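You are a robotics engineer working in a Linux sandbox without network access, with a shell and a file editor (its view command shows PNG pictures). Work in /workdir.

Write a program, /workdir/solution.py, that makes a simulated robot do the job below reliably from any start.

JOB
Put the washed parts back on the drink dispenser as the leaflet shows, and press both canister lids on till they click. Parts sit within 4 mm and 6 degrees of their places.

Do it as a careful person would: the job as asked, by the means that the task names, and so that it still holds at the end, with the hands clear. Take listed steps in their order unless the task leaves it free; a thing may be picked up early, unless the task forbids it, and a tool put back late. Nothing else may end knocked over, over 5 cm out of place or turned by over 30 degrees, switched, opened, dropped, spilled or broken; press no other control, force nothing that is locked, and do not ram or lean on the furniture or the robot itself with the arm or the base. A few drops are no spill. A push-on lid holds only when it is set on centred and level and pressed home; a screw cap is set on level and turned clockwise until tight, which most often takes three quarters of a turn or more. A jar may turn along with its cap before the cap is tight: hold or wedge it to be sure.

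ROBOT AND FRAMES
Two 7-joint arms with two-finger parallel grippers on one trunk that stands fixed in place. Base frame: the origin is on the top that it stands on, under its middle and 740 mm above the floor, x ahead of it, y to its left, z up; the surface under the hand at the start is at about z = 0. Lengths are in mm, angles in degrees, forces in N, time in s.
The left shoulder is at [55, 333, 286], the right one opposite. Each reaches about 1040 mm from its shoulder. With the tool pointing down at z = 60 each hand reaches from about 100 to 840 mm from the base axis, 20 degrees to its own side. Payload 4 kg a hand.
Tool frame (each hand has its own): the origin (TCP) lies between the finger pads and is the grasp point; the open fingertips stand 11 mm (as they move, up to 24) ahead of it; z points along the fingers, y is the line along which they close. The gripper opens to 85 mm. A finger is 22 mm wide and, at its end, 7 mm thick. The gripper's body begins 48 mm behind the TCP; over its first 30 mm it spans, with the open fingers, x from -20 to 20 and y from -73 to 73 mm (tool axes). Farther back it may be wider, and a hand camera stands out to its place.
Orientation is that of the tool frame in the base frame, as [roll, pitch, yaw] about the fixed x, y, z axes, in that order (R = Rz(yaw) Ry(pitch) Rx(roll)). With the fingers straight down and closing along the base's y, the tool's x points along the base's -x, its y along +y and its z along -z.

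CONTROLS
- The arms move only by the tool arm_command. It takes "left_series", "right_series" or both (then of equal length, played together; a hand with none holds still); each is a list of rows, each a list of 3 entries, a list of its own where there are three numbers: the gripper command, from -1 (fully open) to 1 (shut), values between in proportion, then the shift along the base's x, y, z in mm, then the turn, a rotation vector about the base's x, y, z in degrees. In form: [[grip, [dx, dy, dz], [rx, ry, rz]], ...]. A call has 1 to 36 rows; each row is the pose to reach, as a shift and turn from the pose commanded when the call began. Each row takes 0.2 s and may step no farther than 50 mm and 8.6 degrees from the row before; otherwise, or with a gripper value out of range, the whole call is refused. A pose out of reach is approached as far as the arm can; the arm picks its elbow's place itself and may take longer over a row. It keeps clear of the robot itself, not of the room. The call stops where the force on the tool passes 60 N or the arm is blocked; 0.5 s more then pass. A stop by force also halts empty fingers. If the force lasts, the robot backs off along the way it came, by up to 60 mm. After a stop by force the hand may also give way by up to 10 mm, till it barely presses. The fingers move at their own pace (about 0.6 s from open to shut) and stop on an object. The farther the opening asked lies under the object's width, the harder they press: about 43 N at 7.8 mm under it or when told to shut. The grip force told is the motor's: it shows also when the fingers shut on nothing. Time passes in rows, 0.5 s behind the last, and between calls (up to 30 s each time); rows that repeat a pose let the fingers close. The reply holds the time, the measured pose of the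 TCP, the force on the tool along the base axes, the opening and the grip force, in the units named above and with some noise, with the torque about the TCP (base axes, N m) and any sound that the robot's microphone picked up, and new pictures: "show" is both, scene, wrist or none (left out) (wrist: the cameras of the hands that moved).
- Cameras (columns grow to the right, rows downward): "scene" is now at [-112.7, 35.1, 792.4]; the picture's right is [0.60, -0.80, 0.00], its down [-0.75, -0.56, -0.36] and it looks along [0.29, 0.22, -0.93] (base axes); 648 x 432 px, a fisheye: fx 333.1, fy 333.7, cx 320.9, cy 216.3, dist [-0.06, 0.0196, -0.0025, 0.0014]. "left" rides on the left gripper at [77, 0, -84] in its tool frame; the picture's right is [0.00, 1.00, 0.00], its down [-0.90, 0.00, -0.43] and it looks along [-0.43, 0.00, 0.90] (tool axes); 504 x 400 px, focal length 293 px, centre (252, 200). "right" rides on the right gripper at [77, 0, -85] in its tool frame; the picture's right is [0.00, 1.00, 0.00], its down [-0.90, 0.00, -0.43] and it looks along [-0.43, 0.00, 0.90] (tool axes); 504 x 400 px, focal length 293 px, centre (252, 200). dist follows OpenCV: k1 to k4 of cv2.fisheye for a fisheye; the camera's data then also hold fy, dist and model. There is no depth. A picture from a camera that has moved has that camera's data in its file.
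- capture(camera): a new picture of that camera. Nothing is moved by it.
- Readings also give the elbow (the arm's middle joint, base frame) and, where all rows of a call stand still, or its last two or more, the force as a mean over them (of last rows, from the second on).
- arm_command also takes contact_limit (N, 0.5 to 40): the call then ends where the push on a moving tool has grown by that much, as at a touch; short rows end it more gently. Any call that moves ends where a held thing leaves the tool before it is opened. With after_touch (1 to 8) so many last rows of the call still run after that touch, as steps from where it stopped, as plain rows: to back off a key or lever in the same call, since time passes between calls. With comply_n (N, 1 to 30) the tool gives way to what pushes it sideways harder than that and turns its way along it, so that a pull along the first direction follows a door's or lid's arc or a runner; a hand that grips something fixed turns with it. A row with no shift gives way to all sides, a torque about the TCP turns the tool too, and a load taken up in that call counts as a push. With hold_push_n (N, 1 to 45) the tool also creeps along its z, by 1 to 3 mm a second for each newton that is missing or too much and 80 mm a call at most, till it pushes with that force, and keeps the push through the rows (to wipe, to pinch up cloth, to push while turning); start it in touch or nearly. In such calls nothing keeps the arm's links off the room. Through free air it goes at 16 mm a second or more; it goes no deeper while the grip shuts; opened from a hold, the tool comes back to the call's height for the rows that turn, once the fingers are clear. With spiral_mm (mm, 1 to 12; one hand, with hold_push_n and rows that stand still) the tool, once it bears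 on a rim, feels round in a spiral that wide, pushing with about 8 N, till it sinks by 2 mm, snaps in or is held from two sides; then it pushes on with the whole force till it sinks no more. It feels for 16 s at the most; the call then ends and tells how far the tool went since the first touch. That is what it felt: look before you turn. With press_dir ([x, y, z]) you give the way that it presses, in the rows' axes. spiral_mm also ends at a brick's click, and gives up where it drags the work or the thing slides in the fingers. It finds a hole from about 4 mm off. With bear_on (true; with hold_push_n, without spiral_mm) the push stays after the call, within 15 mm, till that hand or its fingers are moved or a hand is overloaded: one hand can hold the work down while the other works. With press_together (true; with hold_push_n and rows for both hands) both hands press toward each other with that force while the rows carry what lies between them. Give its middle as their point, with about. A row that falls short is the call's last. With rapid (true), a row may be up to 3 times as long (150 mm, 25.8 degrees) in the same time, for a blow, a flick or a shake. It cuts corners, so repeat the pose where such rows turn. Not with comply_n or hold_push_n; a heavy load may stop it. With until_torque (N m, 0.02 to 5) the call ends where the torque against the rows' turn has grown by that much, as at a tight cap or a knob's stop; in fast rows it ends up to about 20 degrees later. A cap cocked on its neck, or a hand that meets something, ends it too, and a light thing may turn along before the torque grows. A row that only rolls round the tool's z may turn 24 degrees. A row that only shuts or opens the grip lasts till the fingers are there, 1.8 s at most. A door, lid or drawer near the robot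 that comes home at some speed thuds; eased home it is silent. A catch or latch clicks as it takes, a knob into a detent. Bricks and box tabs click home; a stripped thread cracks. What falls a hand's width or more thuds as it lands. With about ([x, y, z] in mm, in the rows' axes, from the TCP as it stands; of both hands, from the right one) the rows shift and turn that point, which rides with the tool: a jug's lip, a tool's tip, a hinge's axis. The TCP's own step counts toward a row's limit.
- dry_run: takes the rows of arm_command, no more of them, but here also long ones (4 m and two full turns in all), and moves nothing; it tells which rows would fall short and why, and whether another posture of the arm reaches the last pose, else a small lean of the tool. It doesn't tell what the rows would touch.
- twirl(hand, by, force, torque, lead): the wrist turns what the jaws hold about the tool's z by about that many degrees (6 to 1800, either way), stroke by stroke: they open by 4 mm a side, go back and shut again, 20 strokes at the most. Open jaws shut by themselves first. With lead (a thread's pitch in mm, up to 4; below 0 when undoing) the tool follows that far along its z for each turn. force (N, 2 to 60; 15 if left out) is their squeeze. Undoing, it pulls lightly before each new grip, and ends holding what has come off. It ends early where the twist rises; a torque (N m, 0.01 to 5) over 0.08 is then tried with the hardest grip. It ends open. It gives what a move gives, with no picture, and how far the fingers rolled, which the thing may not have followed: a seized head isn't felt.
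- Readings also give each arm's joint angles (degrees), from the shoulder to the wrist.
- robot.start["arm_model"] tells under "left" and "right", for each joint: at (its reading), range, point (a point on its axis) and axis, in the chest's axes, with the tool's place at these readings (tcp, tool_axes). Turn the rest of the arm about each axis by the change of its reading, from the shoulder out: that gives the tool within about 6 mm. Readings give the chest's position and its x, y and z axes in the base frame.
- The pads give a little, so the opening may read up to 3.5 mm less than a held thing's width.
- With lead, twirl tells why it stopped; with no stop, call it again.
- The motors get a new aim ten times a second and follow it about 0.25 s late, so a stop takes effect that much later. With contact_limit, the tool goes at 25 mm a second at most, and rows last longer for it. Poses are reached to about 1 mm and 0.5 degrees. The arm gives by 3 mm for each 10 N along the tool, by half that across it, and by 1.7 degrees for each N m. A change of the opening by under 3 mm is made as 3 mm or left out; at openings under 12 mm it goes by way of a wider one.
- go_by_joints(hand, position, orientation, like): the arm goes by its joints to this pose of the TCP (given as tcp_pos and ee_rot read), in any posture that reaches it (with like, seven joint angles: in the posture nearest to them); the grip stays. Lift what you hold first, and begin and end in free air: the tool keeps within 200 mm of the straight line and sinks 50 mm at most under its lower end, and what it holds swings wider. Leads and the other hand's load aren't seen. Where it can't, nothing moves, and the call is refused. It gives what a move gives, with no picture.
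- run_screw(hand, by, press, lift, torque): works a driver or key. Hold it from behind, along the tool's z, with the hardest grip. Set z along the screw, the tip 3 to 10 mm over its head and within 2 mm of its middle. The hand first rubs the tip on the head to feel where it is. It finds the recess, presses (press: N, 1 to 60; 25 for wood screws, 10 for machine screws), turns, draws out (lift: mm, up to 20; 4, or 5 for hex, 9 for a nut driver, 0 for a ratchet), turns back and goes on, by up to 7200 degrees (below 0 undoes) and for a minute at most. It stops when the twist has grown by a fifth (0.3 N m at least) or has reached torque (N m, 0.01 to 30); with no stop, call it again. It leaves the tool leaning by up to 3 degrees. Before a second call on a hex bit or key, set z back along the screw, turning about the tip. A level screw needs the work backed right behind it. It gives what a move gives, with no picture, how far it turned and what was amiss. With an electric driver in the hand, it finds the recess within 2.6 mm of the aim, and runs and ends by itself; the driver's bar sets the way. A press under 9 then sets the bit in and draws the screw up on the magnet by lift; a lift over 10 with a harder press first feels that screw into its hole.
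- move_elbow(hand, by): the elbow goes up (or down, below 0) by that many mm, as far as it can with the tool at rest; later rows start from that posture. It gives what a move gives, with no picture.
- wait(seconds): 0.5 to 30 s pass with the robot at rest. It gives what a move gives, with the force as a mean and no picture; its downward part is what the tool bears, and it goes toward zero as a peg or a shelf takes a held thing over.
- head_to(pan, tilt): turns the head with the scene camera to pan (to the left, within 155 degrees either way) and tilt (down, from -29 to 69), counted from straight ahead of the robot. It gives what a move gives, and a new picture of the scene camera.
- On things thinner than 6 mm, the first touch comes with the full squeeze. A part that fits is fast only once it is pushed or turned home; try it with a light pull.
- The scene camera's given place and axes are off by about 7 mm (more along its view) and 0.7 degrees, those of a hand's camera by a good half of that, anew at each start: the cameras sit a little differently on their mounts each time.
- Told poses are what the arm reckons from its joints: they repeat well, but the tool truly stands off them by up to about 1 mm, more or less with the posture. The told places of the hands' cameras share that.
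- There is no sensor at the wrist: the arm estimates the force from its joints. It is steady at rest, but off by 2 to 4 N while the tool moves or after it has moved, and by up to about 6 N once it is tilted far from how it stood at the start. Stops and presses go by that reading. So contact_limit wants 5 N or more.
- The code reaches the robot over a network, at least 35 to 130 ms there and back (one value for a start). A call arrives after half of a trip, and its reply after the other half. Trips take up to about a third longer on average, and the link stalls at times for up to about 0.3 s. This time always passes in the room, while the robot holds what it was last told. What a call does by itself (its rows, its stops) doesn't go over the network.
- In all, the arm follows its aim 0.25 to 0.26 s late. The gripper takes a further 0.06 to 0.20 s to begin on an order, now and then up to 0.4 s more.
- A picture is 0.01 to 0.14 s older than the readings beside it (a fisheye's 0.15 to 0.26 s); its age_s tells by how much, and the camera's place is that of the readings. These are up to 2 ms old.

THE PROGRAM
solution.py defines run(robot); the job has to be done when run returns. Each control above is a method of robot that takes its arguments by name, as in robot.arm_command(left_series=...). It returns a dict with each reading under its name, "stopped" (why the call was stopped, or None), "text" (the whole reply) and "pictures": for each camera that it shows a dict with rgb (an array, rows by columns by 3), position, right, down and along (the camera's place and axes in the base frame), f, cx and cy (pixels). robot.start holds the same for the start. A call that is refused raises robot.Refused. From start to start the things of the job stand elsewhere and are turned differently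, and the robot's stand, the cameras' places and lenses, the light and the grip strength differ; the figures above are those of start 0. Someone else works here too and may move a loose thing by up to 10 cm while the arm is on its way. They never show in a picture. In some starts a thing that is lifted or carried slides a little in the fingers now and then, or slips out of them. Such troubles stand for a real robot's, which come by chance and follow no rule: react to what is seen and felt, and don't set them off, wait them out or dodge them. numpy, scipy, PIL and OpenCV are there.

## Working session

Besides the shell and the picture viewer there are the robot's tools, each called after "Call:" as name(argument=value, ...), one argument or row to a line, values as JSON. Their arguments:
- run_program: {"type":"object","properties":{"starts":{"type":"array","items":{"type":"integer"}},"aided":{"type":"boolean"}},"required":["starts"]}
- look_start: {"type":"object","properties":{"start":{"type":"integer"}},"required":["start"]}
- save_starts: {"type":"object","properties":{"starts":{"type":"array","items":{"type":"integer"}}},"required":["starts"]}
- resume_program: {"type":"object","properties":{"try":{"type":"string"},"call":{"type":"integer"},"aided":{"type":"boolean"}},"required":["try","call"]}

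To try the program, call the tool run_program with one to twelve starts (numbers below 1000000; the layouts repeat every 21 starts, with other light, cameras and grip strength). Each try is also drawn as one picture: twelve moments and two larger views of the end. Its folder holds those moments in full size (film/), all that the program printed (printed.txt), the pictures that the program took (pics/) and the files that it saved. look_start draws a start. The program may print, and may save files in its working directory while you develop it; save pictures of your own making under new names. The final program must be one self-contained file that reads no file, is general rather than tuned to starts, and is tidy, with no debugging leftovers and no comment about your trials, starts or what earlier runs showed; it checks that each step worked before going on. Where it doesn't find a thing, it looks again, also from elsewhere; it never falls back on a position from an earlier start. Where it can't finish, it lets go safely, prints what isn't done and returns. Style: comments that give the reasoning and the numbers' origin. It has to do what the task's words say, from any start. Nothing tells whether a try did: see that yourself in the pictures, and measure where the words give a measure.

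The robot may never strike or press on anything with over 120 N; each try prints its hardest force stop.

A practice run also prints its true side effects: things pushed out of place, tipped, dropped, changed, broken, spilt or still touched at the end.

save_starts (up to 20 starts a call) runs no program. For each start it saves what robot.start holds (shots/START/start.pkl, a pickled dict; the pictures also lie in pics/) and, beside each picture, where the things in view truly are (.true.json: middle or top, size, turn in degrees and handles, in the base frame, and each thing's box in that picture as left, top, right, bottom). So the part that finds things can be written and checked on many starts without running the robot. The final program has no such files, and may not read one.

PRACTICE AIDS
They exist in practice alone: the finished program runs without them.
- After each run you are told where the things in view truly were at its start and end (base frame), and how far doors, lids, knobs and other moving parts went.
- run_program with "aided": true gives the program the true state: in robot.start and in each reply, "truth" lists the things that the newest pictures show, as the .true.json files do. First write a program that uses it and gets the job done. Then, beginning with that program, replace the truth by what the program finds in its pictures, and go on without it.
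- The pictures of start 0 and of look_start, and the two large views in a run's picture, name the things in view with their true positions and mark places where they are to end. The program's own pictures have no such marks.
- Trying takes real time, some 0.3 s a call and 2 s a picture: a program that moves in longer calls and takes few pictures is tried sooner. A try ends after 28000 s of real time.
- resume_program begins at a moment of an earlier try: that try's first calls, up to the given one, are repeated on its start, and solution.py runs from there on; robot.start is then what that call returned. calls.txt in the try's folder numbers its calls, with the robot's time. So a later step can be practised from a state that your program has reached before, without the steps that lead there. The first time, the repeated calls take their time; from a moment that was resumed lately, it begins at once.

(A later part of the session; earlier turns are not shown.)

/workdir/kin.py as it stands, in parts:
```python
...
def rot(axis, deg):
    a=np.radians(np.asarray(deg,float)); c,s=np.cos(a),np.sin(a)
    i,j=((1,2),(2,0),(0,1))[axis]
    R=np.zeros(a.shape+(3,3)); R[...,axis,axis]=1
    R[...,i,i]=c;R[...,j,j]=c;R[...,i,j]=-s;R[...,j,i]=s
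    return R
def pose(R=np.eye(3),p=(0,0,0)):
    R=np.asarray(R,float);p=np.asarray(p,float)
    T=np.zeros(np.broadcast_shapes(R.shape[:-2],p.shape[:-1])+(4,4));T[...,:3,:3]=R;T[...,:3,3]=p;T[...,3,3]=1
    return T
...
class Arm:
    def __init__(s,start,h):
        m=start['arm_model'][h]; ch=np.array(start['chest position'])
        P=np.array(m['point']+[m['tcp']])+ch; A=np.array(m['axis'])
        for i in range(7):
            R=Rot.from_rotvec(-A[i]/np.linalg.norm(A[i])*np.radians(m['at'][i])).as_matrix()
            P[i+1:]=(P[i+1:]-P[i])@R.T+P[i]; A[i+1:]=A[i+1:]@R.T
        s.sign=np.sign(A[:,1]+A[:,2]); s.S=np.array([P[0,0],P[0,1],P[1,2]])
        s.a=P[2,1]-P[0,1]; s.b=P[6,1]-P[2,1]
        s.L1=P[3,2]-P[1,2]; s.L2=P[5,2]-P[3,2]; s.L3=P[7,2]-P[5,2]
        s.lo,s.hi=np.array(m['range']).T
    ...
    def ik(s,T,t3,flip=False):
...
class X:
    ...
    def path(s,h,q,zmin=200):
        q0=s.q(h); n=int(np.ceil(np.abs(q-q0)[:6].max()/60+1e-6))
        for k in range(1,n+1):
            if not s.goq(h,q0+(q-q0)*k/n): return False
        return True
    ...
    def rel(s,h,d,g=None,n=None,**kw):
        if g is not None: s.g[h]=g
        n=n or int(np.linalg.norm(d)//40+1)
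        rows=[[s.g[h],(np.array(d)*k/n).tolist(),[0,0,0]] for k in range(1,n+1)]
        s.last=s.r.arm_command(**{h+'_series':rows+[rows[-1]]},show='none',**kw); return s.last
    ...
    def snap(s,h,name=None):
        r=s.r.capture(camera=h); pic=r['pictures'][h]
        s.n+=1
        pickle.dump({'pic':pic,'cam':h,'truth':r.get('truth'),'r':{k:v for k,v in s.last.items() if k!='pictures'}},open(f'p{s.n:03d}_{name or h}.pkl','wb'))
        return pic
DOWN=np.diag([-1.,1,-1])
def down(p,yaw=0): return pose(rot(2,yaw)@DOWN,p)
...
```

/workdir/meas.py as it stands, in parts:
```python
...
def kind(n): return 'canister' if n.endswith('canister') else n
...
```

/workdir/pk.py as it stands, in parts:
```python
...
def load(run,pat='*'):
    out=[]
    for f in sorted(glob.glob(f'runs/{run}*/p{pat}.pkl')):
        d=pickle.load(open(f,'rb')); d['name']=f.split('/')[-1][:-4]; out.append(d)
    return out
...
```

```bash
cd /workdir; cat kin.py > solution.py; cat >> solution.py <<'E'

def run(robot):
    x=X(robot)
    q=x.arm['left'].ik(down([20,700,380],90),0); x.path('left',q)
    a=x.arm['right']
    def tp(y,z,yaw,tilt=0,by=350): return pose(rot(2,yaw)@DOWN@rot(1,tilt),[270+y,by,z])
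    H=180
    def enter(y,yaw):
        x.path('right',a.ik(tp(y,260,yaw,by=150),0)); x.path('right',a.ik(tp(y,200,yaw,by=260),0)); x.path('right',a.ik(tp(y,H,yaw),0))
    def leave(y,yaw):
        x.rel('right',[0,0,H-x.last['right_tcp_pos'][2]]); x.path('right',a.ik(tp(y,200,yaw,by=260),0)); x.path('right',a.ik(tp(y,260,yaw,by=150),0))
    enter(-55,0)
    for y in (-30,-40,-45,-50,-55,-60,-65,-70,-80):
        rows=[[0.5,[y+55,0,0],[0,0,0]]]+[[0.5,[y+55,0,-k],[0,0,0]] for k in (20,50,80,100,123)]
        r=robot.dry_run(right_series=rows); print(y,r['text'][:330].replace('\n',' '))
    x.rel('right',[20,0,-60],g=0.6); print(x.last['right_tcp_pos'],x.last['stopped'])
    x.rel('right',[0,0,-60],n=20,contact_limit=8); print(x.last['right_tcp_pos'],x.last['stopped'],x.last['right_wrist_force'],x.last['text'][:300])
    x.snap('scene')
    leave(-55,0); enter(-49,180)
    x.rel('right',[0,0,-50]); print(x.last['right_tcp_pos'],x.last['stopped'])
    x.rel('right',[0,0,-65],n=20,contact_limit=8); print(x.last['right_tcp_pos'],x.last['stopped'],x.last['right_wrist_force'],x.last['text'][:300])
    x.snap('scene')
    leave(-49,180)
    for yaw in (90,-90):
        enter(-99,yaw)
        for y in (-90,-99,-105,-110,-120):
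            rows=[[0.7,[y+99,0,0],[0,0,0]]]+[[0.7,[y+99,0,-k],[0,0,0]] for k in (20,50,80,110,134)]
            r=robot.dry_run(right_series=rows); print(y,r['text'][:330].replace('\n',' '))
        leave(-99,yaw)
E
```

```text
(no output)
```

Call:
run_program(
  starts=[2],
  aided=true,
)

```text
start 2: the program ran to its end; ended at 69 s after 51 calls; force stops 0; side effects: none; picture: runs/008_start2/film.png
truly, at the start (base frame, mm): drip pan middle [203.0, -80.0, 12.0], turned -31.0 degrees; cup grid middle [190.0, 132.0, 11.0], turned 16.0 degrees; bowl bridge middle [452.0, 263.0, 13.0], turned -91.0 degrees; mixing funnel middle [406.0, 551.0, 23.0], turned -13.0 degrees; steam hood middle [-11.0, 677.0, 10.0], turned 98.0 degrees; cocoa canister middle [238.0, 522.0, 45.0], turned -81.0 degrees; powder rotor middle [495.0, 695.0, 37.0], turned 25.0 degrees; mixing funnel middle [185.0, 864.0, 23.0], turned 88.0 degrees; steam hood middle [-9.0, 412.0, 10.0], turned 83.0 degrees; malt canister middle [285.0, 641.0, 45.0], turned -103.0 degrees; powder rotor middle [360.0, 794.0, 37.0], turned 58.0 degrees; canister lid middle [456.0, 65.0, 10.0], turned 68.0 degrees; canister lid middle [371.0, -51.0, 10.0], turned 49.0 degrees; drink dispenser middle [270.0, 350.0, 87.0], turned -90.0 degrees; leaflet middle [644.0, 18.0, 133.0], turned -92.0 degrees
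truly, at the end (base frame, mm): drip pan middle [203.0, -80.0, 12.0], turned -31.0 degrees; cup grid middle [190.0, 132.0, 11.0], turned 16.0 degrees; bowl bridge middle [452.0, 263.0, 13.0], turned -91.0 degrees; mixing funnel middle [406.0, 551.0, 23.0], turned -13.0 degrees; steam hood middle [-11.0, 677.0, 10.0], turned 98.0 degrees; cocoa canister middle [238.0, 522.0, 45.0], turned -81.0 degrees; powder rotor middle [495.0, 695.0, 37.0], turned 25.0 degrees; steam hood middle [-9.0, 412.0, 10.0], turned 83.0 degrees; malt canister middle [285.0, 641.0, 45.0], turned -103.0 degrees; powder rotor middle [360.0, 794.0, 37.0], turned 58.0 degrees; canister lid middle [456.0, 65.0, 10.0], turned 68.0 degrees; canister lid middle [371.0, -51.0, 10.0], turned 49.0 degrees; drink dispenser middle [269.0, 349.0, 87.0], turned -90.0 degrees
[0.  0.1 0.2] t 2.5 None
goq right [ 71.3  28.9   0.   76.7   0.   74.4 -71.3] dq 21.0 err [-0.1  0.1  0.  -0.2 -0.2  0.1 -0.1] [0.5 0.1 0.3] t 1.7 None
goq right [  76.8   27.1    0.    79.7    0.    73.2 -166.8] dq 95.0 err [ 1.  -0.1  1.4  0.2 -0.5 -0.1  0.3] [-0.  -0.4 -0.1] t 5.6 None
goq right [  79.2   44.6    0.    59.4    0.    76.  -169.2] dq 20.0 err [ 0.3  0.1  0.4 -0.1 -0.1  0.1 -0.1] [-0.2  0.5 -0.3] t 1.7 None
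REFUSED right [  79.5   44.7    0.4   59.3   -0.1   76.1 -169.3] [  80.6   63.     0.    24.7    0.    92.3 -170.6] it found no way there; nothing moved
-90 every row is in reach
-99 every row is in reach
-105 every row is in reach
-110 every row is in reach
-120 every row is in reach
goq right [  79.2   44.6    0.    59.4    0.    76.  -169.2] dq 3.0 err [ 0.4 -0.2  0.6  0.1 -0.3 -0.1  0.1] [-0.3 -0.1  0.8] t 1.1 None
goq right [  76.8   27.1    0.    79.7    0.    73.2 -166.8] dq 20.0 err [ 0.5 -0.2  0.8  0.3 -0.2 -0.3  0.1] [ 0.3 -0.5  0.2] t 1.6 None
goq right [76.8 27.1  0.  79.7  0.  73.2 13.2] dq 180.0 err [-1.1 -0.  -2.  -0.1  1.1  0.  -1.1] [-0.3 -0.1  0.3] t 9.8 None
goq right [79.2 44.6  0.  59.4  0.  76.  10.8] dq 20.0 err [-0.8  0.1 -2.1 -0.2  1.7  0.3 -1.2] [-0.1  0.1  0.2] t 1.7 None
REFUSED right [78.4 44.7 -2.1 59.2  1.7 76.3  9.6] [80.6 63.   0.  24.7  0.  92.3  9.4] it found no way there; nothing moved
-90 every row is in reach
-99 right hand would fall short: row 3, 4, 5, 6 (row 3: the arm would meet the other arm; short by 21.0 mm and 0.0 degrees; another posture of the arm reaches the last pose)
-105 right hand would fall short: row 2, 3, 4, 5, 6 (row 2: the arm would meet the other arm; short by 5.0 mm and 0.0 degrees; another posture of the arm reaches the last pose)
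-110 right hand would fall short: row 2, 3, 4, 5, 6 (row 2: the arm would meet the other arm; short by 11.0 mm and 0.0 degrees; no clear posture reaches the last pose from here; it does with the tool turned by [0.0, 15.0, 0.0] degrees about the base axes)
-120 right hand would fall short: row 2, 3, 4, 5, 6 (row 2: the arm would meet the other arm; short by 20.0 mm and 0.0 degrees; no clear posture reaches the last pose from here; it does with the tool turned by [0.0, 15.0, 0.0] degrees about the base axes)
goq right [79.2 44.6  0.  59.4  0.  76.  10.8] dq 3.0 err [-0.9 -0.1 -2.3  0.2  1.9 -0.1 -1.3] [ 0.1 -0.5  0.1] t 0.9 None
goq right [76.8 27.1  0.  79.7  0.  73.2 13.2] dq 20.0 err [-1.2 -0.1 -2.   0.2  1.1 -0.2 -1.1] [ 0.3 -0.3  0. ] t 1.7 None
```

```bash
cd /workdir; cat runs/008_start2/printed.txt | cut -c1-420 | head -60
```

```text
goq left [ -53.8    5.2    8.9   88.    -0.4   86.9 -162.3] dq 43.0 err [ 3.5  0.   4.   0.1 -0.3 -0.1  0.2] [-0.2  0.6 -0.5] t 2.6 None
goq left [ -96.4    7.9    0.    84.5    0.    87.6 -173.6] dq 46.0 err [ 1.9 -0.1  2.2  0.1 -0.2 -0.1  0.2] [-0.6 -0.4 -0.2] t 2.6 None
goq right [ 72.   28.7   0.   77.1   0.   74.2 108. ] dq 32.0 err [-1.5  0.2 -2.5 -0.2  1.2  0.3 -1. ] [-0.6 -0.2 -0.4] t 2.4 None
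goq right [ 75.2  46.1   0.   56.4   0.   77.5 104.8] dq 20.0 err [ 0.2  0.2  0.5 -0.4 -0.4  0.4  0.3] [-0.3 -0.1 -0.3] t 1.7 None
REFUSED right [ 75.4  46.3   0.5  56.   -0.4  77.9 105.1] [ 77.1  66.2   0.   17.6   0.   96.2 102.9] it found no way there; nothing moved
-30 every row is in reach
-40 every row is in reach
-45 every row is in reach
-50 every row is in reach
-55 every row is in reach
-60 every row is in reach
-65 every row is in reach
-70 every row is in reach
-80 every row is in reach
[235.5, 252.5, 139.6] None
[235.5, 252.4, 139.6] stopped in row 3 (right hand): the force on the tool changed by as much as was asked; the commanded pose now lies on the row's line, as far along as the tool got [-1.1, 0.6, 0.5] time: 13.2
left_tcp_pos: [20.1, 700.2, 379.7]
left_ee_rot: [179.8, 0.0, -90.0]
left_wrist_force: [-0.9, -0.2, -0.6]
left_torque: [0.11, -0.17, -0.05]
left_gripper_width: 85.3
left_grasp_force: 0.1
left_joint angles: [-94.4, 7.9, 2.2, 84.5, -0.1, 87.6, -173.5]
left_elbow: [49.9, 386.9, 702.9]
right_t
goq right [ 75.2  46.1   0.   56.4   0.   77.5 104.8] dq 2.0 err [ 0.4  0.1  1.  -0.2 -0.7  0.1  0.4] [0.3 0.5 0.4] t 0.9 None
goq right [ 72.   28.7   0.   77.1   0.   74.2 108. ] dq 21.0 err [-0.6 -0.1 -1.   0.   0.5 -0.  -0.4] [-0.2 -0.2  0.4] t 1.7 None
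goq right [ 71.3  28.9   0.   76.7   0.   74.4 -71.3] dq 179.0 err [-0.1 -0.1  0.   0.2 -0.1 -0.3  0.1] [ 0.5  0.1 -0.2] t 9.7 None
goq right [ 74.6  46.3   0.   55.9   0.   77.7 -74.6] dq 21.0 err [ 0.1 -0.   0.3  0.1 -0.3 -0.1  0.2] [ 0.2  0.4 -0.4] t 1.7 None
goq right [ 76.6  66.8   0.   16.2   0.   97.  -76.6] dq 40.0 err [ 0.1 -0.   1.2  0.2 -1.2 -0.1  0.2] [-0.4  0.2 -0.7] t 2.6 None
[220.8, 349.6, 129.5] None
[221.5, 350.8, 89.8] stopped in row 15 (right hand): the force on the tool changed by as much as was asked; the commanded pose now lies on the row's line, as far along as the tool got [0.2, -0.3, 1.2] time: 36.4
left_tcp_pos: [20.1, 700.2, 379.7]
left_ee_rot: [179.8, 0.0, -90.0]
left_wrist_force: [-0.5, -1.2, -0.6]
left_torque: [0.24, -0.11, -0.06]
left_gripper_width: 85.3
left_grasp_force: 0.0
left_joint angles: [-94.3, 7.9, 2.2, 84.6, -0.1, 87.6, -173.5]
left_elbow: [50.2, 387.1, 702.9]
right_t
goq right [ 74.6  46.3   0.   55.9   0.   77.7 -74.6] dq 38.0 err [ 0.2  0.1  0.5 -0.2 -0.5  0.2  0.1] [0.  0.1 0.2] t 2.5 None
goq right [ 71.3  28.9   0.   76.7   0.   74.4 -71.3] dq 21.0 err [-0.1  0.1  0.  -0.2 -0.2  0.1 -0.1] [0.5 0.1 0.3] t 1.7 None
goq right [  76.8   27.1    0.    79.7    0.    73.2 -166.8] dq 95.0 err [ 1.  -0.1  1.4  0.2 -0.5 -0.1  0.3] [-0.  -0.4 -0.1] t 5.6 None
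goq right [  79.2   44.6    0.    59.4    0.    76.  -169.2] dq 20.0 err [ 0.3  0.1  0.4 -0.1 -0.1  0.1 -0.1] [-0.2  0.5 -0.3] t 1.7 None
REFUSED right [  79.5   44.7    0.4   59.3   -0.1   76.1 -169.3] [  80.6   63.     0.    24.7    0.    92.3 -170.6] it found no way there; nothing moved
-90 every row is in reach
-99 every row is in reach
-105 every row is in reach
-110 every row is in reach
-120 every row is in reach
goq right [  79.2   44.6    0.    59.4    0.    76.  -169.2] dq 3.0 err [ 0.4 -0.2  0.6  0.1 -0.3 -0.1  0.1] [-0.3 -0.1  0.8] t 1.1 None
goq right [  76.8   27.1    0.    79.7    0.    73.2 -166.8] dq 20.0 err [ 0.5 -0.2  0.8  0.3 -0.2 -0.3  0.1] [ 0.3 -0.5  0.2] t 1.6 None
goq right [76.8 27.1  0.  79.7  0.  73.2 13.2] dq 180.0 err [-1.1 -0.  -2.  -0.1  1.1  0.  -1.1] [-0.3 -0.1  0.3] t 9.8 None
goq right [79.2 44.6  0.  59.4  0.  76.  10.8] dq 20.0 err [-0.8  0.1 -2.1 -0.2  1.7  0.3 -1.2] [-0.1  0.1  0.2] t 1.7 None
REFUSED right [78.4 44.7 -2.1 59.2  1.7 76.3  9.6] [80.6 63.   0.  24.7  0.  92.3  9.4] it found no way there; nothing moved
-90 every row is in reach
-99 right hand would fall short: row 3, 4, 5, 6 (row 3: the arm would meet the other arm; short by 21.0 mm and 0.0 degrees; another posture of the arm reaches the last pose)
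-105 right hand would fall short: row 2, 3, 4, 5, 6 (row 2: the arm would meet the other arm; short by 5.0 mm and 0.0 degrees; another posture of the arm reaches the last pose)
-110 right hand would fall short: row 2, 3, 4, 5, 6 (row 2: the arm would meet the other arm; short by 11.0 mm and 0.0 degrees; no clear posture reaches the last pose from here; it does with the tool turned by [0.0, 15.0, 0.0] degrees about the base axes)
```

View /workdir/runs/008_start2/film.png

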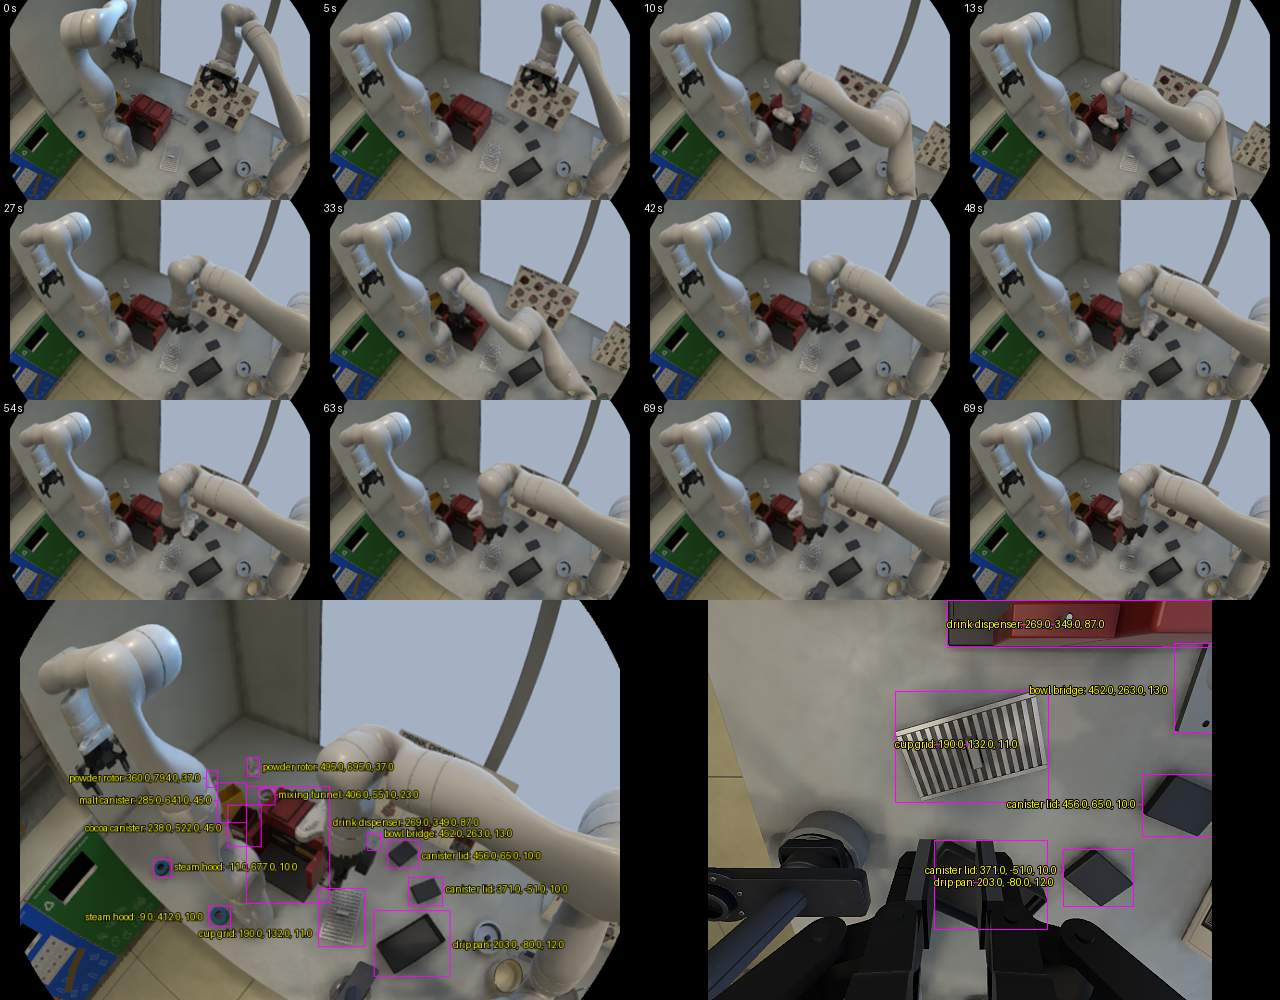

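```bash
cd /workdir; cat kin.py > solution.py; cat >> solution.py <<'E'
import re
def run(robot):
    x=X(robot)
    q=x.arm['left'].ik(down([20,700,380],90),0); x.path('left',q)
    a=x.arm['right']; out=[]
    B=np.array([60,330.]); u=np.array([1,-1])/2**.5
    x.path('right',a.ik(down([*(B+u*260),260],-45),0))
    for g in (0.55,-0.5):
      x.rel('right',[0,0,0],g=g,n=4)
      for z in ((46,57,100,160,260) if g>0 else (46,)):
        line=[]
        for yaw in range(-180,180,15 if z in (46,57) else 30):
            dz=z-260
            rows=[[g,[0,0,dz],[0,0,yaw/2]],[g,[0,0,dz],[0,0,yaw]],[g,[*(-u*260),dz],[0,0,yaw]]]
            t=robot.dry_run(right_series=rows)['text']
            m=re.search(r'row (\d+): ([^;]*); short by ([\d.]+) mm and ([\d.]+)',t)
            out.append((g,z,yaw,t)); line.append((yaw,m.group(1),m.group(2)[-9:],float(m.group(3))) if m else t[:40])
        print(g,z,[(l[0],l[3]) if l[1]=='3' and l[2]=='other arm' else l for l in line])
    pickle.dump(out,open('probe.pkl','wb'))
    print(x.last['right_tcp_pos'],x.last['right_ee_rot'],x.q('right'),out[0])
E
```

```text
(no output)
```

Call:
run_program(
  starts=[2],
  aided=true,
)

```text
start 2: the program ran to its end; ended at 25 s after 113 calls; force stops 0; side effects: none; picture: runs/009_start2/film.png
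truly, at the start (base frame, mm): drip pan middle [203.0, -80.0, 12.0], turned -31.0 degrees; cup grid middle [190.0, 132.0, 11.0], turned 16.0 degrees; bowl bridge middle [452.0, 263.0, 13.0], turned -91.0 degrees; mixing funnel middle [406.0, 551.0, 23.0], turned -13.0 degrees; steam hood middle [-11.0, 677.0, 10.0], turned 98.0 degrees; cocoa canister middle [238.0, 522.0, 45.0], turned -81.0 degrees; powder rotor middle [495.0, 695.0, 37.0], turned 25.0 degrees; mixing funnel middle [185.0, 864.0, 23.0], turned 88.0 degrees; steam hood middle [-9.0, 412.0, 10.0], turned 83.0 degrees; malt canister middle [285.0, 641.0, 45.0], turned -103.0 degrees; powder rotor middle [360.0, 794.0, 37.0], turned 58.0 degrees; canister lid middle [456.0, 65.0, 10.0], turned 68.0 degrees; canister lid middle [371.0, -51.0, 10.0], turned 49.0 degrees; drink dispenser middle [270.0, 350.0, 87.0], turned -90.0 degrees; leaflet middle [644.0, 18.0, 133.0], turned -92.0 degrees
truly, at the end (base frame, mm): drip pan middle [203.0, -80.0, 12.0], turned -31.0 degrees; cup grid middle [190.0, 132.0, 11.0], turned 16.0 degrees; bowl bridge middle [452.0, 263.0, 13.0], turned -91.0 degrees; mixing funnel middle [406.0, 551.0, 23.0], turned -13.0 degrees; steam hood middle [-11.0, 677.0, 10.0], turned 98.0 degrees; cocoa canister middle [238.0, 522.0, 45.0], turned -81.0 degrees; powder rotor middle [495.0, 695.0, 37.0], turned 25.0 degrees; steam hood middle [-9.0, 412.0, 10.0], turned 83.0 degrees; malt canister middle [285.0, 641.0, 45.0], turned -103.0 degrees; powder rotor middle [360.0, 794.0, 37.0], turned 58.0 degrees; canister lid middle [456.0, 65.0, 10.0], turned 68.0 degrees; canister lid middle [371.0, -51.0, 10.0], turned 49.0 degrees; drink dispenser middle [270.0, 350.0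, 87.0], turned -90.0 degrees; leaflet middle [644.0, 18.0, 133.0], turned -92.0 degrees
ody", 120.0), (120, '3', "ot's body", 111.0), (135, 102.0), (150, '3', "ot's body", 110.0), (165, '3', "ot's body", 111.0)]
0.55 57 [(-180, '3', "ot's body", 111.0), (-165, '3', "ot's body", 111.0), (-150, 107.0), (-135, 102.0), (-120, '3', "ot's body", 115.0), (-105, '3', "ot's body", 122.0), (-90, '3', "ot's body", 120.0), (-75, '3', "ot's body", 120.0), (-60, '3', "ot's body", 120.0), (-45, '3', "ot's body", 134.0), (-30, '3', "ot's body", 138.0), (-15, '3', "ot's body", 152.0), (0, '3', "ot's body", 153.0), (15, '3', "ot's body", 149.0), (30, '3', "ot's body", 138.0), (45, '3', "ot's body", 131.0), (60, '3', "ot's body", 115.0), (75, '3', "ot's body", 122.0), (90, '3', "ot's body", 120.0), (105, '3', "ot's body", 120.0), (120, '3', "ot's body", 111.0), (135, 102.0), (150, '3', "ot's body", 110.0), (165, '3', "ot's body", 111.0)]
0.55 100 [(-180, '3', "ot's body", 110.0), (-150, '3', "ot's body", 108.0), (-120, '3', "ot's body", 115.0), (-90, '3', "ot's body", 120.0), (-60, 125.0), (-30, '3', "ot's body", 141.0), (0, 153.0), (30, 141.0), (60, 115.0), (90, '3', "ot's body", 120.0), (120, '3', "ot's body", 111.0), (150, '3', "ot's body", 111.0)]
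0.55 160 [(-180, 115.0), (-150, 110.0), (-120, 116.0), (-90, 122.0), (-60, 130.0), (-30, 143.0), (0, 157.0), (30, 142.0), (60, 116.0), (90, 122.0), (120, 112.0), (150, 116.0)]
0.55 260 [(-180, 88.0), (-150, 93.0), (-120, 116.0), (-90, 119.0), (-60, 106.0), (-30, 107.0), (0, 122.0), (30, 104.0), (60, 116.0), (90, 119.0), (120, 106.0), (150, 89.0)]
-0.5 46 [(-180, '3', "ot's body", 115.0), (-165, '3', "ot's body", 111.0), (-150, 107.0), (-135, 103.0), (-120, '3', "ot's body", 118.0), (-105, '3', "ot's body", 126.0), (-90, '3', "ot's body", 125.0), (-75, '3', "ot's body", 125.0), (-60, '3', "ot's body", 120.0), (-45, '3', "ot's body", 134.0), (-30, '3', "ot's body", 138.0), (-15, '3', "ot's body", 152.0), (0, '3', "ot's body", 153.0), (15, '3', "ot's body", 149.0), (30, '3', "ot's body", 138.0), (45, '3', "ot's body", 131.0), (60, '3', "ot's body", 118.0), (75, '3', "ot's body", 126.0), (90, '3', "ot's body", 125.0), (105, '3', "ot's body", 125.0), (120, '3', "ot's body", 114.0), (135, 102.0), (150, '3', "ot's body", 110.0), (165, '3', "ot's body", 111.0)]
[243.8, 145.9, 259.9] [179.9, -0.1, 135.0] [69.9 29.3  2.  76.  -1.1 74.6 67.2] (0.55, 46, -180, "right hand would fall short: row 3 (row 3: the arm would meet the robot's body; short by 115.0 mm and 0.0 degrees; no clear posture reaches the last pose from here)")
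```

```bash
mkdir -p /workdir/src; cd /workdir/src; cat > a_geom.py <<'E'
"""Puts the washed parts back on the drink dispenser, in the order of its leaflet.

Every part has a small solid model. The models are found in the pictures by their edges, they keep
the arms clear of the room, and they are measured again in the hand just before a part is set down.
Lengths are in mm, angles in degrees, forces in N; poses are 4 x 4 matrices.
"""
import itertools
from collections import namedtuple

import cv2
import numpy as np
from numpy.linalg import inv, norm
from scipy.sparse.csgraph import dijkstra
from scipy.spatial.transform import Rotation


class Trouble(Exception):
    """A step did not work out; the caller may look again and retry."""


# ---------------------------------------------------------------------------------- geometry

def rot(axis, degrees):
    """Rotation matrices about x, y or z (axis 0, 1, 2), for one angle or an array of them."""
    angle = np.radians(degrees)
    i, j = (axis + 1) % 3, (axis + 2) % 3
    R = np.zeros(np.shape(angle) + (3, 3))
    R[..., axis, axis] = 1
    R[..., i, i] = R[..., j, j] = np.cos(angle)
    R[..., j, i] = np.sin(angle)
    R[..., i, j] = -np.sin(angle)
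    return R


def pose(R, p=(0, 0, 0)):
    R, p = np.asarray(R, float), np.asarray(p, float)
    T = np.zeros(np.broadcast_shapes(R.shape[:-2], p.shape[:-1]) + (4, 4))
    T[..., :3, :3], T[..., :3, 3], T[..., 3, 3] = R, p, 1
    return T


def at(x=0, y=0, z=0, yaw=0):
    return pose(rot(2, yaw), np.stack(np.broadcast_arrays(x, y, z), -1))


def shifted(T, by):
    return pose(T[..., :3, :3], T[..., :3, 3] + by)


def apply(T, points):
    return points @ np.swapaxes(T[..., :3, :3], -1, -2) + T[..., None, :3, 3]


def nudge(six):
    """The pose for a shift and a rotation vector."""
    six = np.asarray(six, float)
    return pose(Rotation.from_rotvec(six[..., 3:], degrees=True).as_matrix(), six[..., :3])


def difference(A, B):
    """Shift and rotation vector that lead from pose A to pose B, in the axes they are given in."""
    turn = Rotation.from_matrix(B[:3, :3] @ A[:3, :3].T).as_rotvec(degrees=True)
    return np.r_[B[:3, 3] - A[:3, 3], turn]


def yaw_of(T):
    return np.degrees(np.arctan2(T[1, 0], T[0, 0]))


def outline_distance(outline, xy):
    """Signed distance to a circle (x, y, radius) or a rectangle (x, y, width, depth)."""
    dx, dy = xy[..., 0] - outline[0], xy[..., 1] - outline[1]
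    if len(outline) == 3:
        return np.hypot(dx, dy) - outline[2]
    return corner_distance(np.abs(dx) - outline[2] / 2, np.abs(dy) - outline[3] / 2)


def corner_distance(a, b):
    """Signed distance to the overlap of two regions at right angles, from the distances to each."""
    return np.hypot(np.maximum(a, 0), np.maximum(b, 0)) + np.minimum(np.maximum(a, b), 0)


class Shape:
    """A solid made of upright prisms, each (bottom, top, outline, holes...)."""

    def __init__(self, *prisms, step=4.0):
        self.prisms = [(z0, z1, np.array(outline, float), [np.array(h, float) for h in holes])
                       for z0, z1, outline, *holes in prisms]
        self.step = step
        runs = [run for z0, z1, outline, holes in self.prisms for curve in (outline, *holes)
                for run in self._edge_runs(curve, z0, z1)]
        points, tangents = (np.concatenate(part) for part in zip(*runs))
        # A true edge has solid in one or three of the four quadrants round it; seams have two or four.
        u = np.where(np.abs(tangents[:, 2:]) > 0.5, [1.0, 0, 0], [0, 0, 1.0])
        v = np.cross(tangents, u)
        solid = sum(self.distance(points + 0.4 * (a * u + b * v)) < 0 for a in (-1, 1) for b in (-1, 1))
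        self.points, self.tangents = points[solid % 2 == 1], tangents[solid % 2 == 1]
        low, high = self.points.min(0), self.points.max(0)
        self.middle, self.half = (low + high) / 2, (high - low) / 2
        # A thinned set of the edge points stands for the part in collision checks.
        self.hull = self.points[np.unique(np.round(self.points / 16), axis=0, return_index=True)[1]]

    def _spread(self, length, least=1):
        count = max(least, round(length / self.step))
        return (np.arange(count) + 0.5) / count

    def _edge_runs(self, curve, z0, z1):
        if len(curve) == 3:
            turn = rot(2, 360 * self._spread(2 * np.pi * curve[2], 10))
            return [(turn[..., 0] * curve[2] + [*curve[:2], z], turn[..., 1]) for z in (z0, z1)]
        corners = curve[:2] + np.array([[-1, -1], [1, -1], [1, 1], [-1, 1]]) * curve[2:] / 2
        runs = []
        for a, b in zip(corners, np.roll(corners, 1, 0)):
            for start, end in (((*a, z0), (*b, z0)), ((*a, z1), (*b, z1)), ((*a, z0), (*a, z1))):
                way = np.subtract(end, start)
                along = self._spread(norm(way))[:, None]
                runs.append((start + along * way, np.ones_like(along) * way / norm(way)))
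        return runs

    def distance(self, points):
        nearest = np.inf
        for z0, z1, outline, holes in self.prisms:
            flat = outline_distance(outline, points)
            for hole in holes:
                flat = np.maximum(flat, -outline_distance(hole, points))
            rise = np.abs(points[..., 2] - (z0 + z1) / 2) - (z1 - z0) / 2
            nearest = np.minimum(nearest, corner_distance(flat, rise))
        return nearest

    def hides(self, points, eye, grow=-0.12):
        """Whether the solid, grown by a margin, lies between each point and the eye."""
        ray = eye - points
        ray[np.abs(ray) < 1e-9] = 1e-9
        hidden = np.zeros(len(points), bool)
        for z0, z1, outline, holes in self.prisms:
            a, b = (z0 - grow - points[:, 2]) / ray[:, 2], (z1 + grow - points[:, 2]) / ray[:, 2]
            enter, leave = np.maximum(np.minimum(a, b), 0), np.minimum(np.maximum(a, b), 1)
            p, d = points[:, :2] - outline[:2], ray[:, :2]
            if len(outline) == 3:
                square = (d * d).sum(1)
                mid = -(p * d).sum(1) / square
                half = np.sqrt(np.maximum(mid ** 2 - ((p * p).sum(1) - (outline[2] + grow) ** 2) / square, 0))
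                enter, leave = np.maximum(enter, mid - half), np.minimum(leave, mid + half)
            else:
                a, b = (-outline[2:] / 2 - grow - p) / d, (outline[2:] / 2 + grow - p) / d
                enter = np.maximum(enter, np.minimum(a, b).max(1))
                leave = np.minimum(leave, np.maximum(a, b).min(1))
            hit = np.flatnonzero(leave > enter)
            for hole in holes:
                ends = points[hit] + np.stack([enter[hit], leave[hit]])[..., None] * ray[hit]
                hit = hit[outline_distance(hole, ends).max(0) > -grow]
            hidden[hit] = True
        return hidden

    def edges(self, eye):
        """Points and tangents of the edges, and of the outlines of round sides, that show from the eye."""
        points, tangents = [self.points], [self.tangents]
        for z0, z1, outline, _ in self.prisms:
            if len(outline) == 3:
                dx, dy = eye[:2] - outline[:2]
                z = z0 + self._spread(z1 - z0) * (z1 - z0)
                for side in (-1, 1):
                    angle = np.arctan2(dy, dx) + side * np.arccos(outline[2] / max(outline[2], np.hypot(dx, dy)))
                    xy = outline[:2] + outline[2] * np.array([np.cos(angle), np.sin(angle)])
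                    points.append(np.c_[np.tile(xy, (len(z), 1)), z])
                    tangents.append(np.tile([0, 0, 1.0], (len(z), 1)))
        points, tangents = np.concatenate(points), np.concatenate(tangents)
        shown = ~self.hides(points, eye)
        return points[shown], tangents[shown]


E
cat > c_arm.py <<'E'
# ---------------------------------------------------------------------------------- the robot's body

def hand_balls(width):
    """Balls (x, y, z, radius) that fill the hand, in the tool frame, at an opening."""
    tip, half = fingertip(width), width / 2
    crank = np.radians(46 * (1 - width / OPEN))  # the linkage's outer crank swings 46 degrees in all
    knuckle = np.array([30.6 + 32 * np.cos(crank - 0.19), -83.5 + 32 * np.sin(crank - 0.19)])
    elbow = np.array([half + 22, tip - 51])
    finger = [(x, half + 3.5, tip - 3.5, 3.5) for x in (-8, 0, 8)]
    finger += [(x, half + r, tip - back, r) for back, r, xs in
               ((12, 6.5, (-5, 5)), (22, 9, (-3, 3)), (34, 12.5, (0,)), (47, 11, (-9, 9))) for x in xs]
    finger += [(0, *(elbow + share * (knuckle - elbow)), 11) for share in (0, 0.5, 1)]
    finger += [(0, 24, -70, 23)]
    half_body = [(x, 7, z, 10) for x in (-47, 73, 93) for z in (-92, -111)]  # cable block, camera
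    half_body += [(55, 28, -152, 22)]  # sensor housing
    axis = [(0, 0, z, 42) for z in (-105, -140, -175, -210, -245, -280)] + [(55, 0, -152, 22), (50, 0, -110, 14)]
    one_side = np.array(finger + half_body, float)
    return np.concatenate([one_side, one_side * [1, -1, 1, 1], axis])


def row_of_balls(start, end, radius, count):
    centres = np.linspace(start, end, count)
    return np.c_[centres, np.full(count, radius)]


# The head's post: its foot, the flat bar on that, the leaning rod, and the head itself.
HEAD_POST = np.concatenate([
    row_of_balls((0, 0, 10), (0, 0, 70), 54, 3), row_of_balls((-110, 0, 115), (50, 0, 115), 34, 6),
    row_of_balls((0, 0, 130), (-160, 0, 790), 30, 20), [(-160, 0, 800, 110)]])


class Arm:
    """Closed-form kinematics of one seven-joint arm, with its sizes taken from the robot's own model."""

    def __init__(self, start, side):
        model = start["arm_model"][side]
        points = np.array(model["point"] + [model["tcp"]]) + start["chest position"]
        axes = np.array(model["axis"])
        for i, angle in enumerate(model["at"]):  # turn every joint back to zero: the arm then stands upright
            R = Rotation.from_rotvec(-axes[i] / norm(axes[i]) * angle, degrees=True).as_matrix()
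            points[i + 1:] = (points[i + 1:] - points[i]) @ R.T + points[i]
            axes[i + 1:] = axes[i + 1:] @ R.T
        self.sign = np.sign(axes[:, 1] + axes[:, 2])
        self.shoulder = np.array([*points[0, :2], points[1, 2]])
        self.offsets = np.diff(points[[0, 2, 6], 1])
        self.lengths = np.diff(points[[1, 3, 5, 7], 2])
        self.low, self.high = np.array(model["range"]).T
        self.column = row_of_balls(self.shoulder * [1, 1, 0], self.shoulder, 46, 15)

    def forward(self, q):
        """The tool's pose, and balls that fill the links from the shoulder (first 10) to the wrist."""
        t = np.moveaxis(np.asarray(q) * self.sign, -1, 0)
        upper = rot(2, t[0]) @ rot(1, t[1])
        fore = upper @ rot(2, t[2]) @ rot(1, t[3])
        wrist_joint = fore @ rot(2, t[4])
        R = wrist_joint @ rot(1, t[5]) @ rot(2, t[6] + 180)
        elbow = self.shoulder + upper @ [0, self.offsets[0], self.lengths[0]]
        wrist = elbow + fore @ [0, self.offsets[1], self.lengths[1]]
        centres = [self.shoulder + k * upper[..., 1] for k in (-18, 18)]
        centres += [self.shoulder + k * (elbow - self.shoulder) for k in np.arange(1, 9) / 9]
        centres += [elbow + k * fore[..., 1] for k in (-20, 20)]
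        centres += [elbow + k * (wrist - elbow) for k in np.arange(1, 6) / 6]
        centres += [wrist + k * wrist_joint[..., 1] for k in (-14, 14)]
        return pose(R, wrist + R[..., 2] * self.lengths[2]), np.stack(centres, -2)

    LINK_RADII = np.array([48] * 2 + [52] * 8 + [50] * 7 + [42] * 2, float)

    def inverse(self, T, swivel):
        """Joint angles for tool poses, with the third joint (the elbow's swivel) given; NaN out of reach."""
        (a, b), (L1, L2, L3) = self.offsets, self.lengths
        d = T[..., :3, 3] - T[..., :3, 2] * L3 - self.shoulder
        t3 = np.radians(swivel * self.sign[2]) + 0 * d[..., 0]
        c3, s3 = np.cos(t3), np.sin(t3)
        A, B = 2 * L1 * L2, 2 * a * L2 * s3
        C = (d ** 2).sum(-1) - a * a - b * b - L1 * L1 - L2 * L2 - 2 * a * b * c3
        with np.errstate(invalid="ignore"):
            t4 = np.arctan2(B, A) + np.arccos(C / np.hypot(A, B))
            vx, vy = L2 * np.sin(t4) * c3 - b * s3, a + L2 * np.sin(t4) * s3 + b * c3
            out = np.sqrt(d[..., 0] ** 2 + d[..., 1] ** 2 - vy ** 2)
        t1 = np.arctan2(d[..., 1], d[..., 0]) - np.arctan2(vy, out)
        t2 = np.arctan2(out, d[..., 2]) - np.arctan2(vx, L1 + L2 * np.cos(t4))
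        t = list(np.degrees([t1, t2, t3, t4]))
        M = np.swapaxes(rot(2, t[0]) @ rot(1, t[1]) @ rot(2, t[2]) @ rot(1, t[3]), -1, -2) @ T[..., :3, :3]
        k = np.where(M[..., 0, 2] >= 0, 1, -1)  # of the wrist's two solutions, the one with less twist
        t += list(np.degrees([np.arctan2(k * M[..., 1, 2], k * M[..., 0, 2]),
                              k * np.arccos(np.clip(M[..., 2, 2], -1, 1)),
                              np.arctan2(k * M[..., 2, 1], -k * M[..., 2, 0]) - np.pi]))
        return (np.stack(t, -1) * self.sign + 180) % 360 - 180

    def spare(self, q):
        """Degrees left to the nearest joint limit; an elbow within 12 of straight counts as a limit."""
        left = np.minimum(q - self.low, self.high - q).min(-1)
        return np.nan_to_num(np.minimum(left, q[..., 3] - 12), nan=-99)


E
cat > b_parts.py <<'E'
# ---------------------------------------------------------------------------------- the gripper and the parts

OPEN = 85.0
DOWN = np.diag([-1.0, 1, -1])  # the tool with its fingers straight down, closing along y


def fingertip(width):
    """How far the fingertips stand ahead of the TCP: they ride on 57.5 mm links, 11 ahead when open."""
    return np.sqrt(57.5 ** 2 - (width / 2 - 5.7) ** 2) - 33


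Grasp = namedtuple("Grasp", "tool width cost")


def grasps(spots, yaws, low, width, cost=0, tilts=(0, -12, 12, -24, 24, -36, 36, -48, 48)):
    """Grasps in a part's frame, with the fingertips no lower than `low`.

    The hand may lean about its closing line; the pads (22 wide) then move over so that their lower
    corner still covers the spot. Upright grasps near the middle cost least.
    """
    found = []
    for (x, y), yaw, tilt in itertools.product(spots, yaws, tilts):
        R = rot(2, yaw) @ DOWN @ rot(1, tilt)
        tip = np.array([x + 11 * R[0, 2], y + 11 * R[1, 2], low + 11 * abs(R[2, 0])])
        along = abs(rot(2, yaw)[:2, 0] @ (x, y))
        found.append(Grasp(pose(R, tip - R[:, 2] * fingertip(width)), width, cost + abs(tilt) / 2 + along / 3))
    return found


class Kind:
    """What is known of a sort of thing: its solid, its colour, how it may be turned, and how it is taken."""

    def __init__(self, name, shape, colour, turns=(0,), takes=(), depth=0):
        self.name, self.shape, self.colour, self.takes, self.depth = name, shape, colour, takes, depth
        self.turns = at(yaw=np.array(turns))


def mirrored(*prisms):
    """The prisms, and their mirror images in x."""
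    return [(z0, z1, *[(side * x, *rest) for x, *rest in curves])
            for z0, z1, *curves in prisms for side in (-1, 1)]


# Sizes were measured on the parts' visible edges. Each frame has its origin under the middle of the
# part, and the axes that the part has on the dispenser: x to the right, y to the back. `depth` is how
# far a part has to travel straight down into its seat.
HALF_TURN, ANY_TURN = (0, 180), range(0, 360, 15)
DISPENSER = Kind("dispenser", Shape(
    (4, 14, (0, -1, 214, 214)), (14, 18, (0, -104.5, 172, 4)), (14, 165.5, (0, 54.8, 214, 102)),
    *mirrored((165.5, 173, (45, 55.5, 67, 93), (45, 55.5, 61, 87)), (14, 124.7, (98, -30, 19.4, 67.6)),
              (124.7, 139, (98, -32.5, 2.3))), step=6), "red")
PAN = Kind("drip pan", Shape(
    (0, 2, (0, 0, 170.5, 101)), (2, 23.6, (0, 0, 170.5, 101), (0, 0, 167, 97)),
    *mirrored((2, 14.2, (80.75, 0, 5.5, 97))), step=5), "dark", HALF_TURN,
    grasps([(x, -49.7) for x in (0, -20, 20, -40, 40)], HALF_TURN, 8, 2.5), 12)
GRID = Kind("cup grid", Shape(
    (0, 2.5, (0, 0, 161.6, 91.4), *[(11.2 * k, 0, 5, 80.4) for k in np.arange(-6.5, 7)]),
    (2.5, 20.4, (0, 0, 11.4, 35)), step=7), "metal", HALF_TURN,
    grasps([(0, y) for y in (0, -4, 4, -7, 7, -10, 10, -13, 13)], (90,), 6.5, 12), 12)
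BRIDGE = Kind("bowl bridge", Shape(
    (0, 7.7, (0, 0, 215.4, 55.5), *[(x, 0, r) for x, r in ((-45, 19.4), (45, 19.4), (-98, 3.5), (98, 3.5))]),
    (7.7, 25.2, (0, 0, 11.2, 35))), "metal", HALF_TURN,
    grasps([(0, y) for y in (0, -7, 7)], (90,), 11, 12), 16)
FUNNEL = Kind("mixing funnel", Shape(
    (0, 22.6, (0, 0, 16.5), (0, 0, 12.9)), (22.6, 26.6, (0, 0, 27), (0, 0, 12.9)),
    (26.6, 45.7, (0, 0, 27), (0, 0, 23.9)), step=3), "white", ANY_TURN,
    grasps([(0, 0)], (0,), 29, 54), 18)
HOOD = Kind("steam hood", Shape(
    (0, 7.5, (0, 0, 23), (0, 0, 12.7)), (7.5, 19, (0, 0, 26.8), (0, 0, 12.7)), step=3), "blue", ANY_TURN,
    grasps([(0, 0)], (0,), 8.5, 54), 8)
ROTOR = Kind("powder rotor", Shape(
    (0, 4.5, (0, 0, 20.9)), (4.5, 72, (0, 0, 6)), (18.2, 39.2, (0, 0, 39.4, 2.6)),
    (18.2, 39.2, (0, 0, 2.6, 39.4)), step=3), "white", range(0, 360, 90),
    grasps([(0, 0)], (0,), 52, 12) + grasps([(0, 0)], (-15, 15), 52, 12, 4), 86)
CANISTER = Shape(
    (0, 5.2, (0, 0, 57.6, 83.6)), (5.2, 89.5, (0, 0, 57.6, 83.6), (0, 0, 52, 78.1)),
    (15.4, 30, (0, -68.4, 19, 53.2)), (5.2, 16.8, (0, 0, 2)))
CANISTER_TAKES = (grasps([(0, y) for y in (-3, -20, 15)], (90, -90), 66, 58)
                  + grasps([(0, -40.5), (0, 40.5)], HALF_TURN, 68, 3, 25))
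COCOA = Kind("cocoa canister", CANISTER, "brown", (0,), CANISTER_TAKES, 10)
MALT = Kind("malt canister", CANISTER, "yellow", (0,), CANISTER_TAKES, 10)
LID = Kind("canister lid", Shape((0, 8, (0, 0, 50, 76)), (8, 18.5, (0, 0, 56.8, 82.4)), step=3), "dark", HALF_TURN,
           grasps([(0, y) for y in (0, -15, 15)], (90,), 9.5, 58), 9)
# An A3 sheet that leans back on an easel; the solid's own z is the sheet's normal.
LEAFLET = Kind("leaflet", Shape((-3, 0, (0, 0, 420, 297)), step=10), "paper")
EASEL = pose(rot(0, 63), (0, -28.5, 132.5))

# The leaflet's steps: each part with its seat in the dispenser's frame.
STEPS = [(PAN, at(0, -49.3, 14.5)), (GRID, at(0, -49.3, 29)), (BRIDGE, at(0, -32.5, 125)),
         (FUNNEL, at(-45, -32.5, 116)), (FUNNEL, at(45, -32.5, 116)),
         (HOOD, at(-45, -32.5, 154.5)), (HOOD, at(45, -32.5, 154.5)),
         (COCOA, at(-45, 55.5, 165)), (MALT, at(45, 55.5, 165)),
         (ROTOR, at(-45, 55.5, 170)), (ROTOR, at(45, 55.5, 170)),
         (LID, at(-45, 55.5, 247)), (LID, at(45, 55.5, 247))]


class Thing:
    """One object: its kind and its pose (in the base frame, or in the tool frame while a hand holds it)."""

    def __init__(self, kind, T):
        self.kind, self.shape, self.T = kind, kind.shape, T
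        self.seat = None


E
cd ..; cat > /tmp/g.py <<'E'
import sys,re,pickle; sys.path.insert(0,'/workdir')
exec(''.join(open('/workdir/src/'+f).read() for f in ('a_geom.py','b_parts.py','c_arm.py')))
st=pickle.load(open('/workdir/shots/2/start.pkl','rb')); L=Arm(st,'left');R=Arm(st,'right')
ql=np.array([-94.4,7.9,2.2,84.5,-0.1,87.6,-173.5])
print(L.forward(ql)[0][:3,3], L.inverse(L.forward(ql)[0],2.2))
B=np.r_[L.column,np.c_[L.forward(ql)[1],L.LINK_RADII]]
P=pickle.load(open('/workdir/runs/009_start2/probe.pkl','rb')); rows={}
u=np.array([1,-1])/2**.5
for g,z,yaw,t in P:
    d=float(re.search(r'short by ([\d.]+)',t).group(1)); w=(1-g)*42.5
    T=pose(rot(2,yaw-45)@DOWN,[*(np.array([60,330])+u*d),z]); q=R.inverse(T,0)
    H=hand_balls(w); C=np.r_[apply(T,H[:,:3]),R.forward(q)[1]]; r=np.r_[H[:,3],R.LINK_RADII]
    D=norm(C[:,None]-B[:,:3],axis=2)-r[:,None]-B[:,3]
    rows.setdefault((g,z),[]).append(round(float(np.nanmin(D))))
for k,v in rows.items(): print(k,v)
for k in (DISPENSER,PAN,GRID,BRIDGE,FUNNEL,HOOD,ROTOR,COCOA,LID,LEAFLET): print(k.name,len(k.shape.points),len(k.shape.hull),len(k.takes))
E
python3 /tmp/g.py
```

```text
[ 19.89952528 700.15185773 379.94295233] [-9.440e+01  7.900e+00  2.200e+00  8.450e+01 -1.000e-01  8.760e+01
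 -1.735e+02]
(0.55, 46) [12, 8, 6, 2, 13, 9, 4, 7, 8, 10, 9, 7, 4, 4, 9, 7, 4, 9, 4, 7, 10, 1, 9, 8]
(0.55, 57) [8, 8, 7, 3, 13, 9, 3, 7, 8, 10, 8, 7, 4, 4, 8, 7, 4, 9, 3, 7, 9, 3, 10, 8]
(0.55, 100) [8, 8, 13, 4, 3, 6, 5, 7, 4, 4, 10, 11]
(0.55, 160) [0, 6, 14, 5, 4, -2, -3, 5, 5, 5, 10, 4]
(0.55, 260) [-11, -1, 10, 2, 2, -13, -22, -12, 10, 2, 5, -6]
(-0.5, 46) [12, 8, 6, 2, 14, 11, 6, 10, 8, 10, 9, 7, 4, 4, 9, 7, 6, 11, 6, 10, 11, 1, 9, 8]
dispenser 1300 321 0
drip pan 536 64 90
cup grid 916 80 81
bowl bridge 504 62 27
mixing funnel 338 56 9
steam hood 262 40 9
powder rotor 258 20 27
cocoa canister 552 114 90
canister lid 380 46 27
leaflet 292 88 0
```

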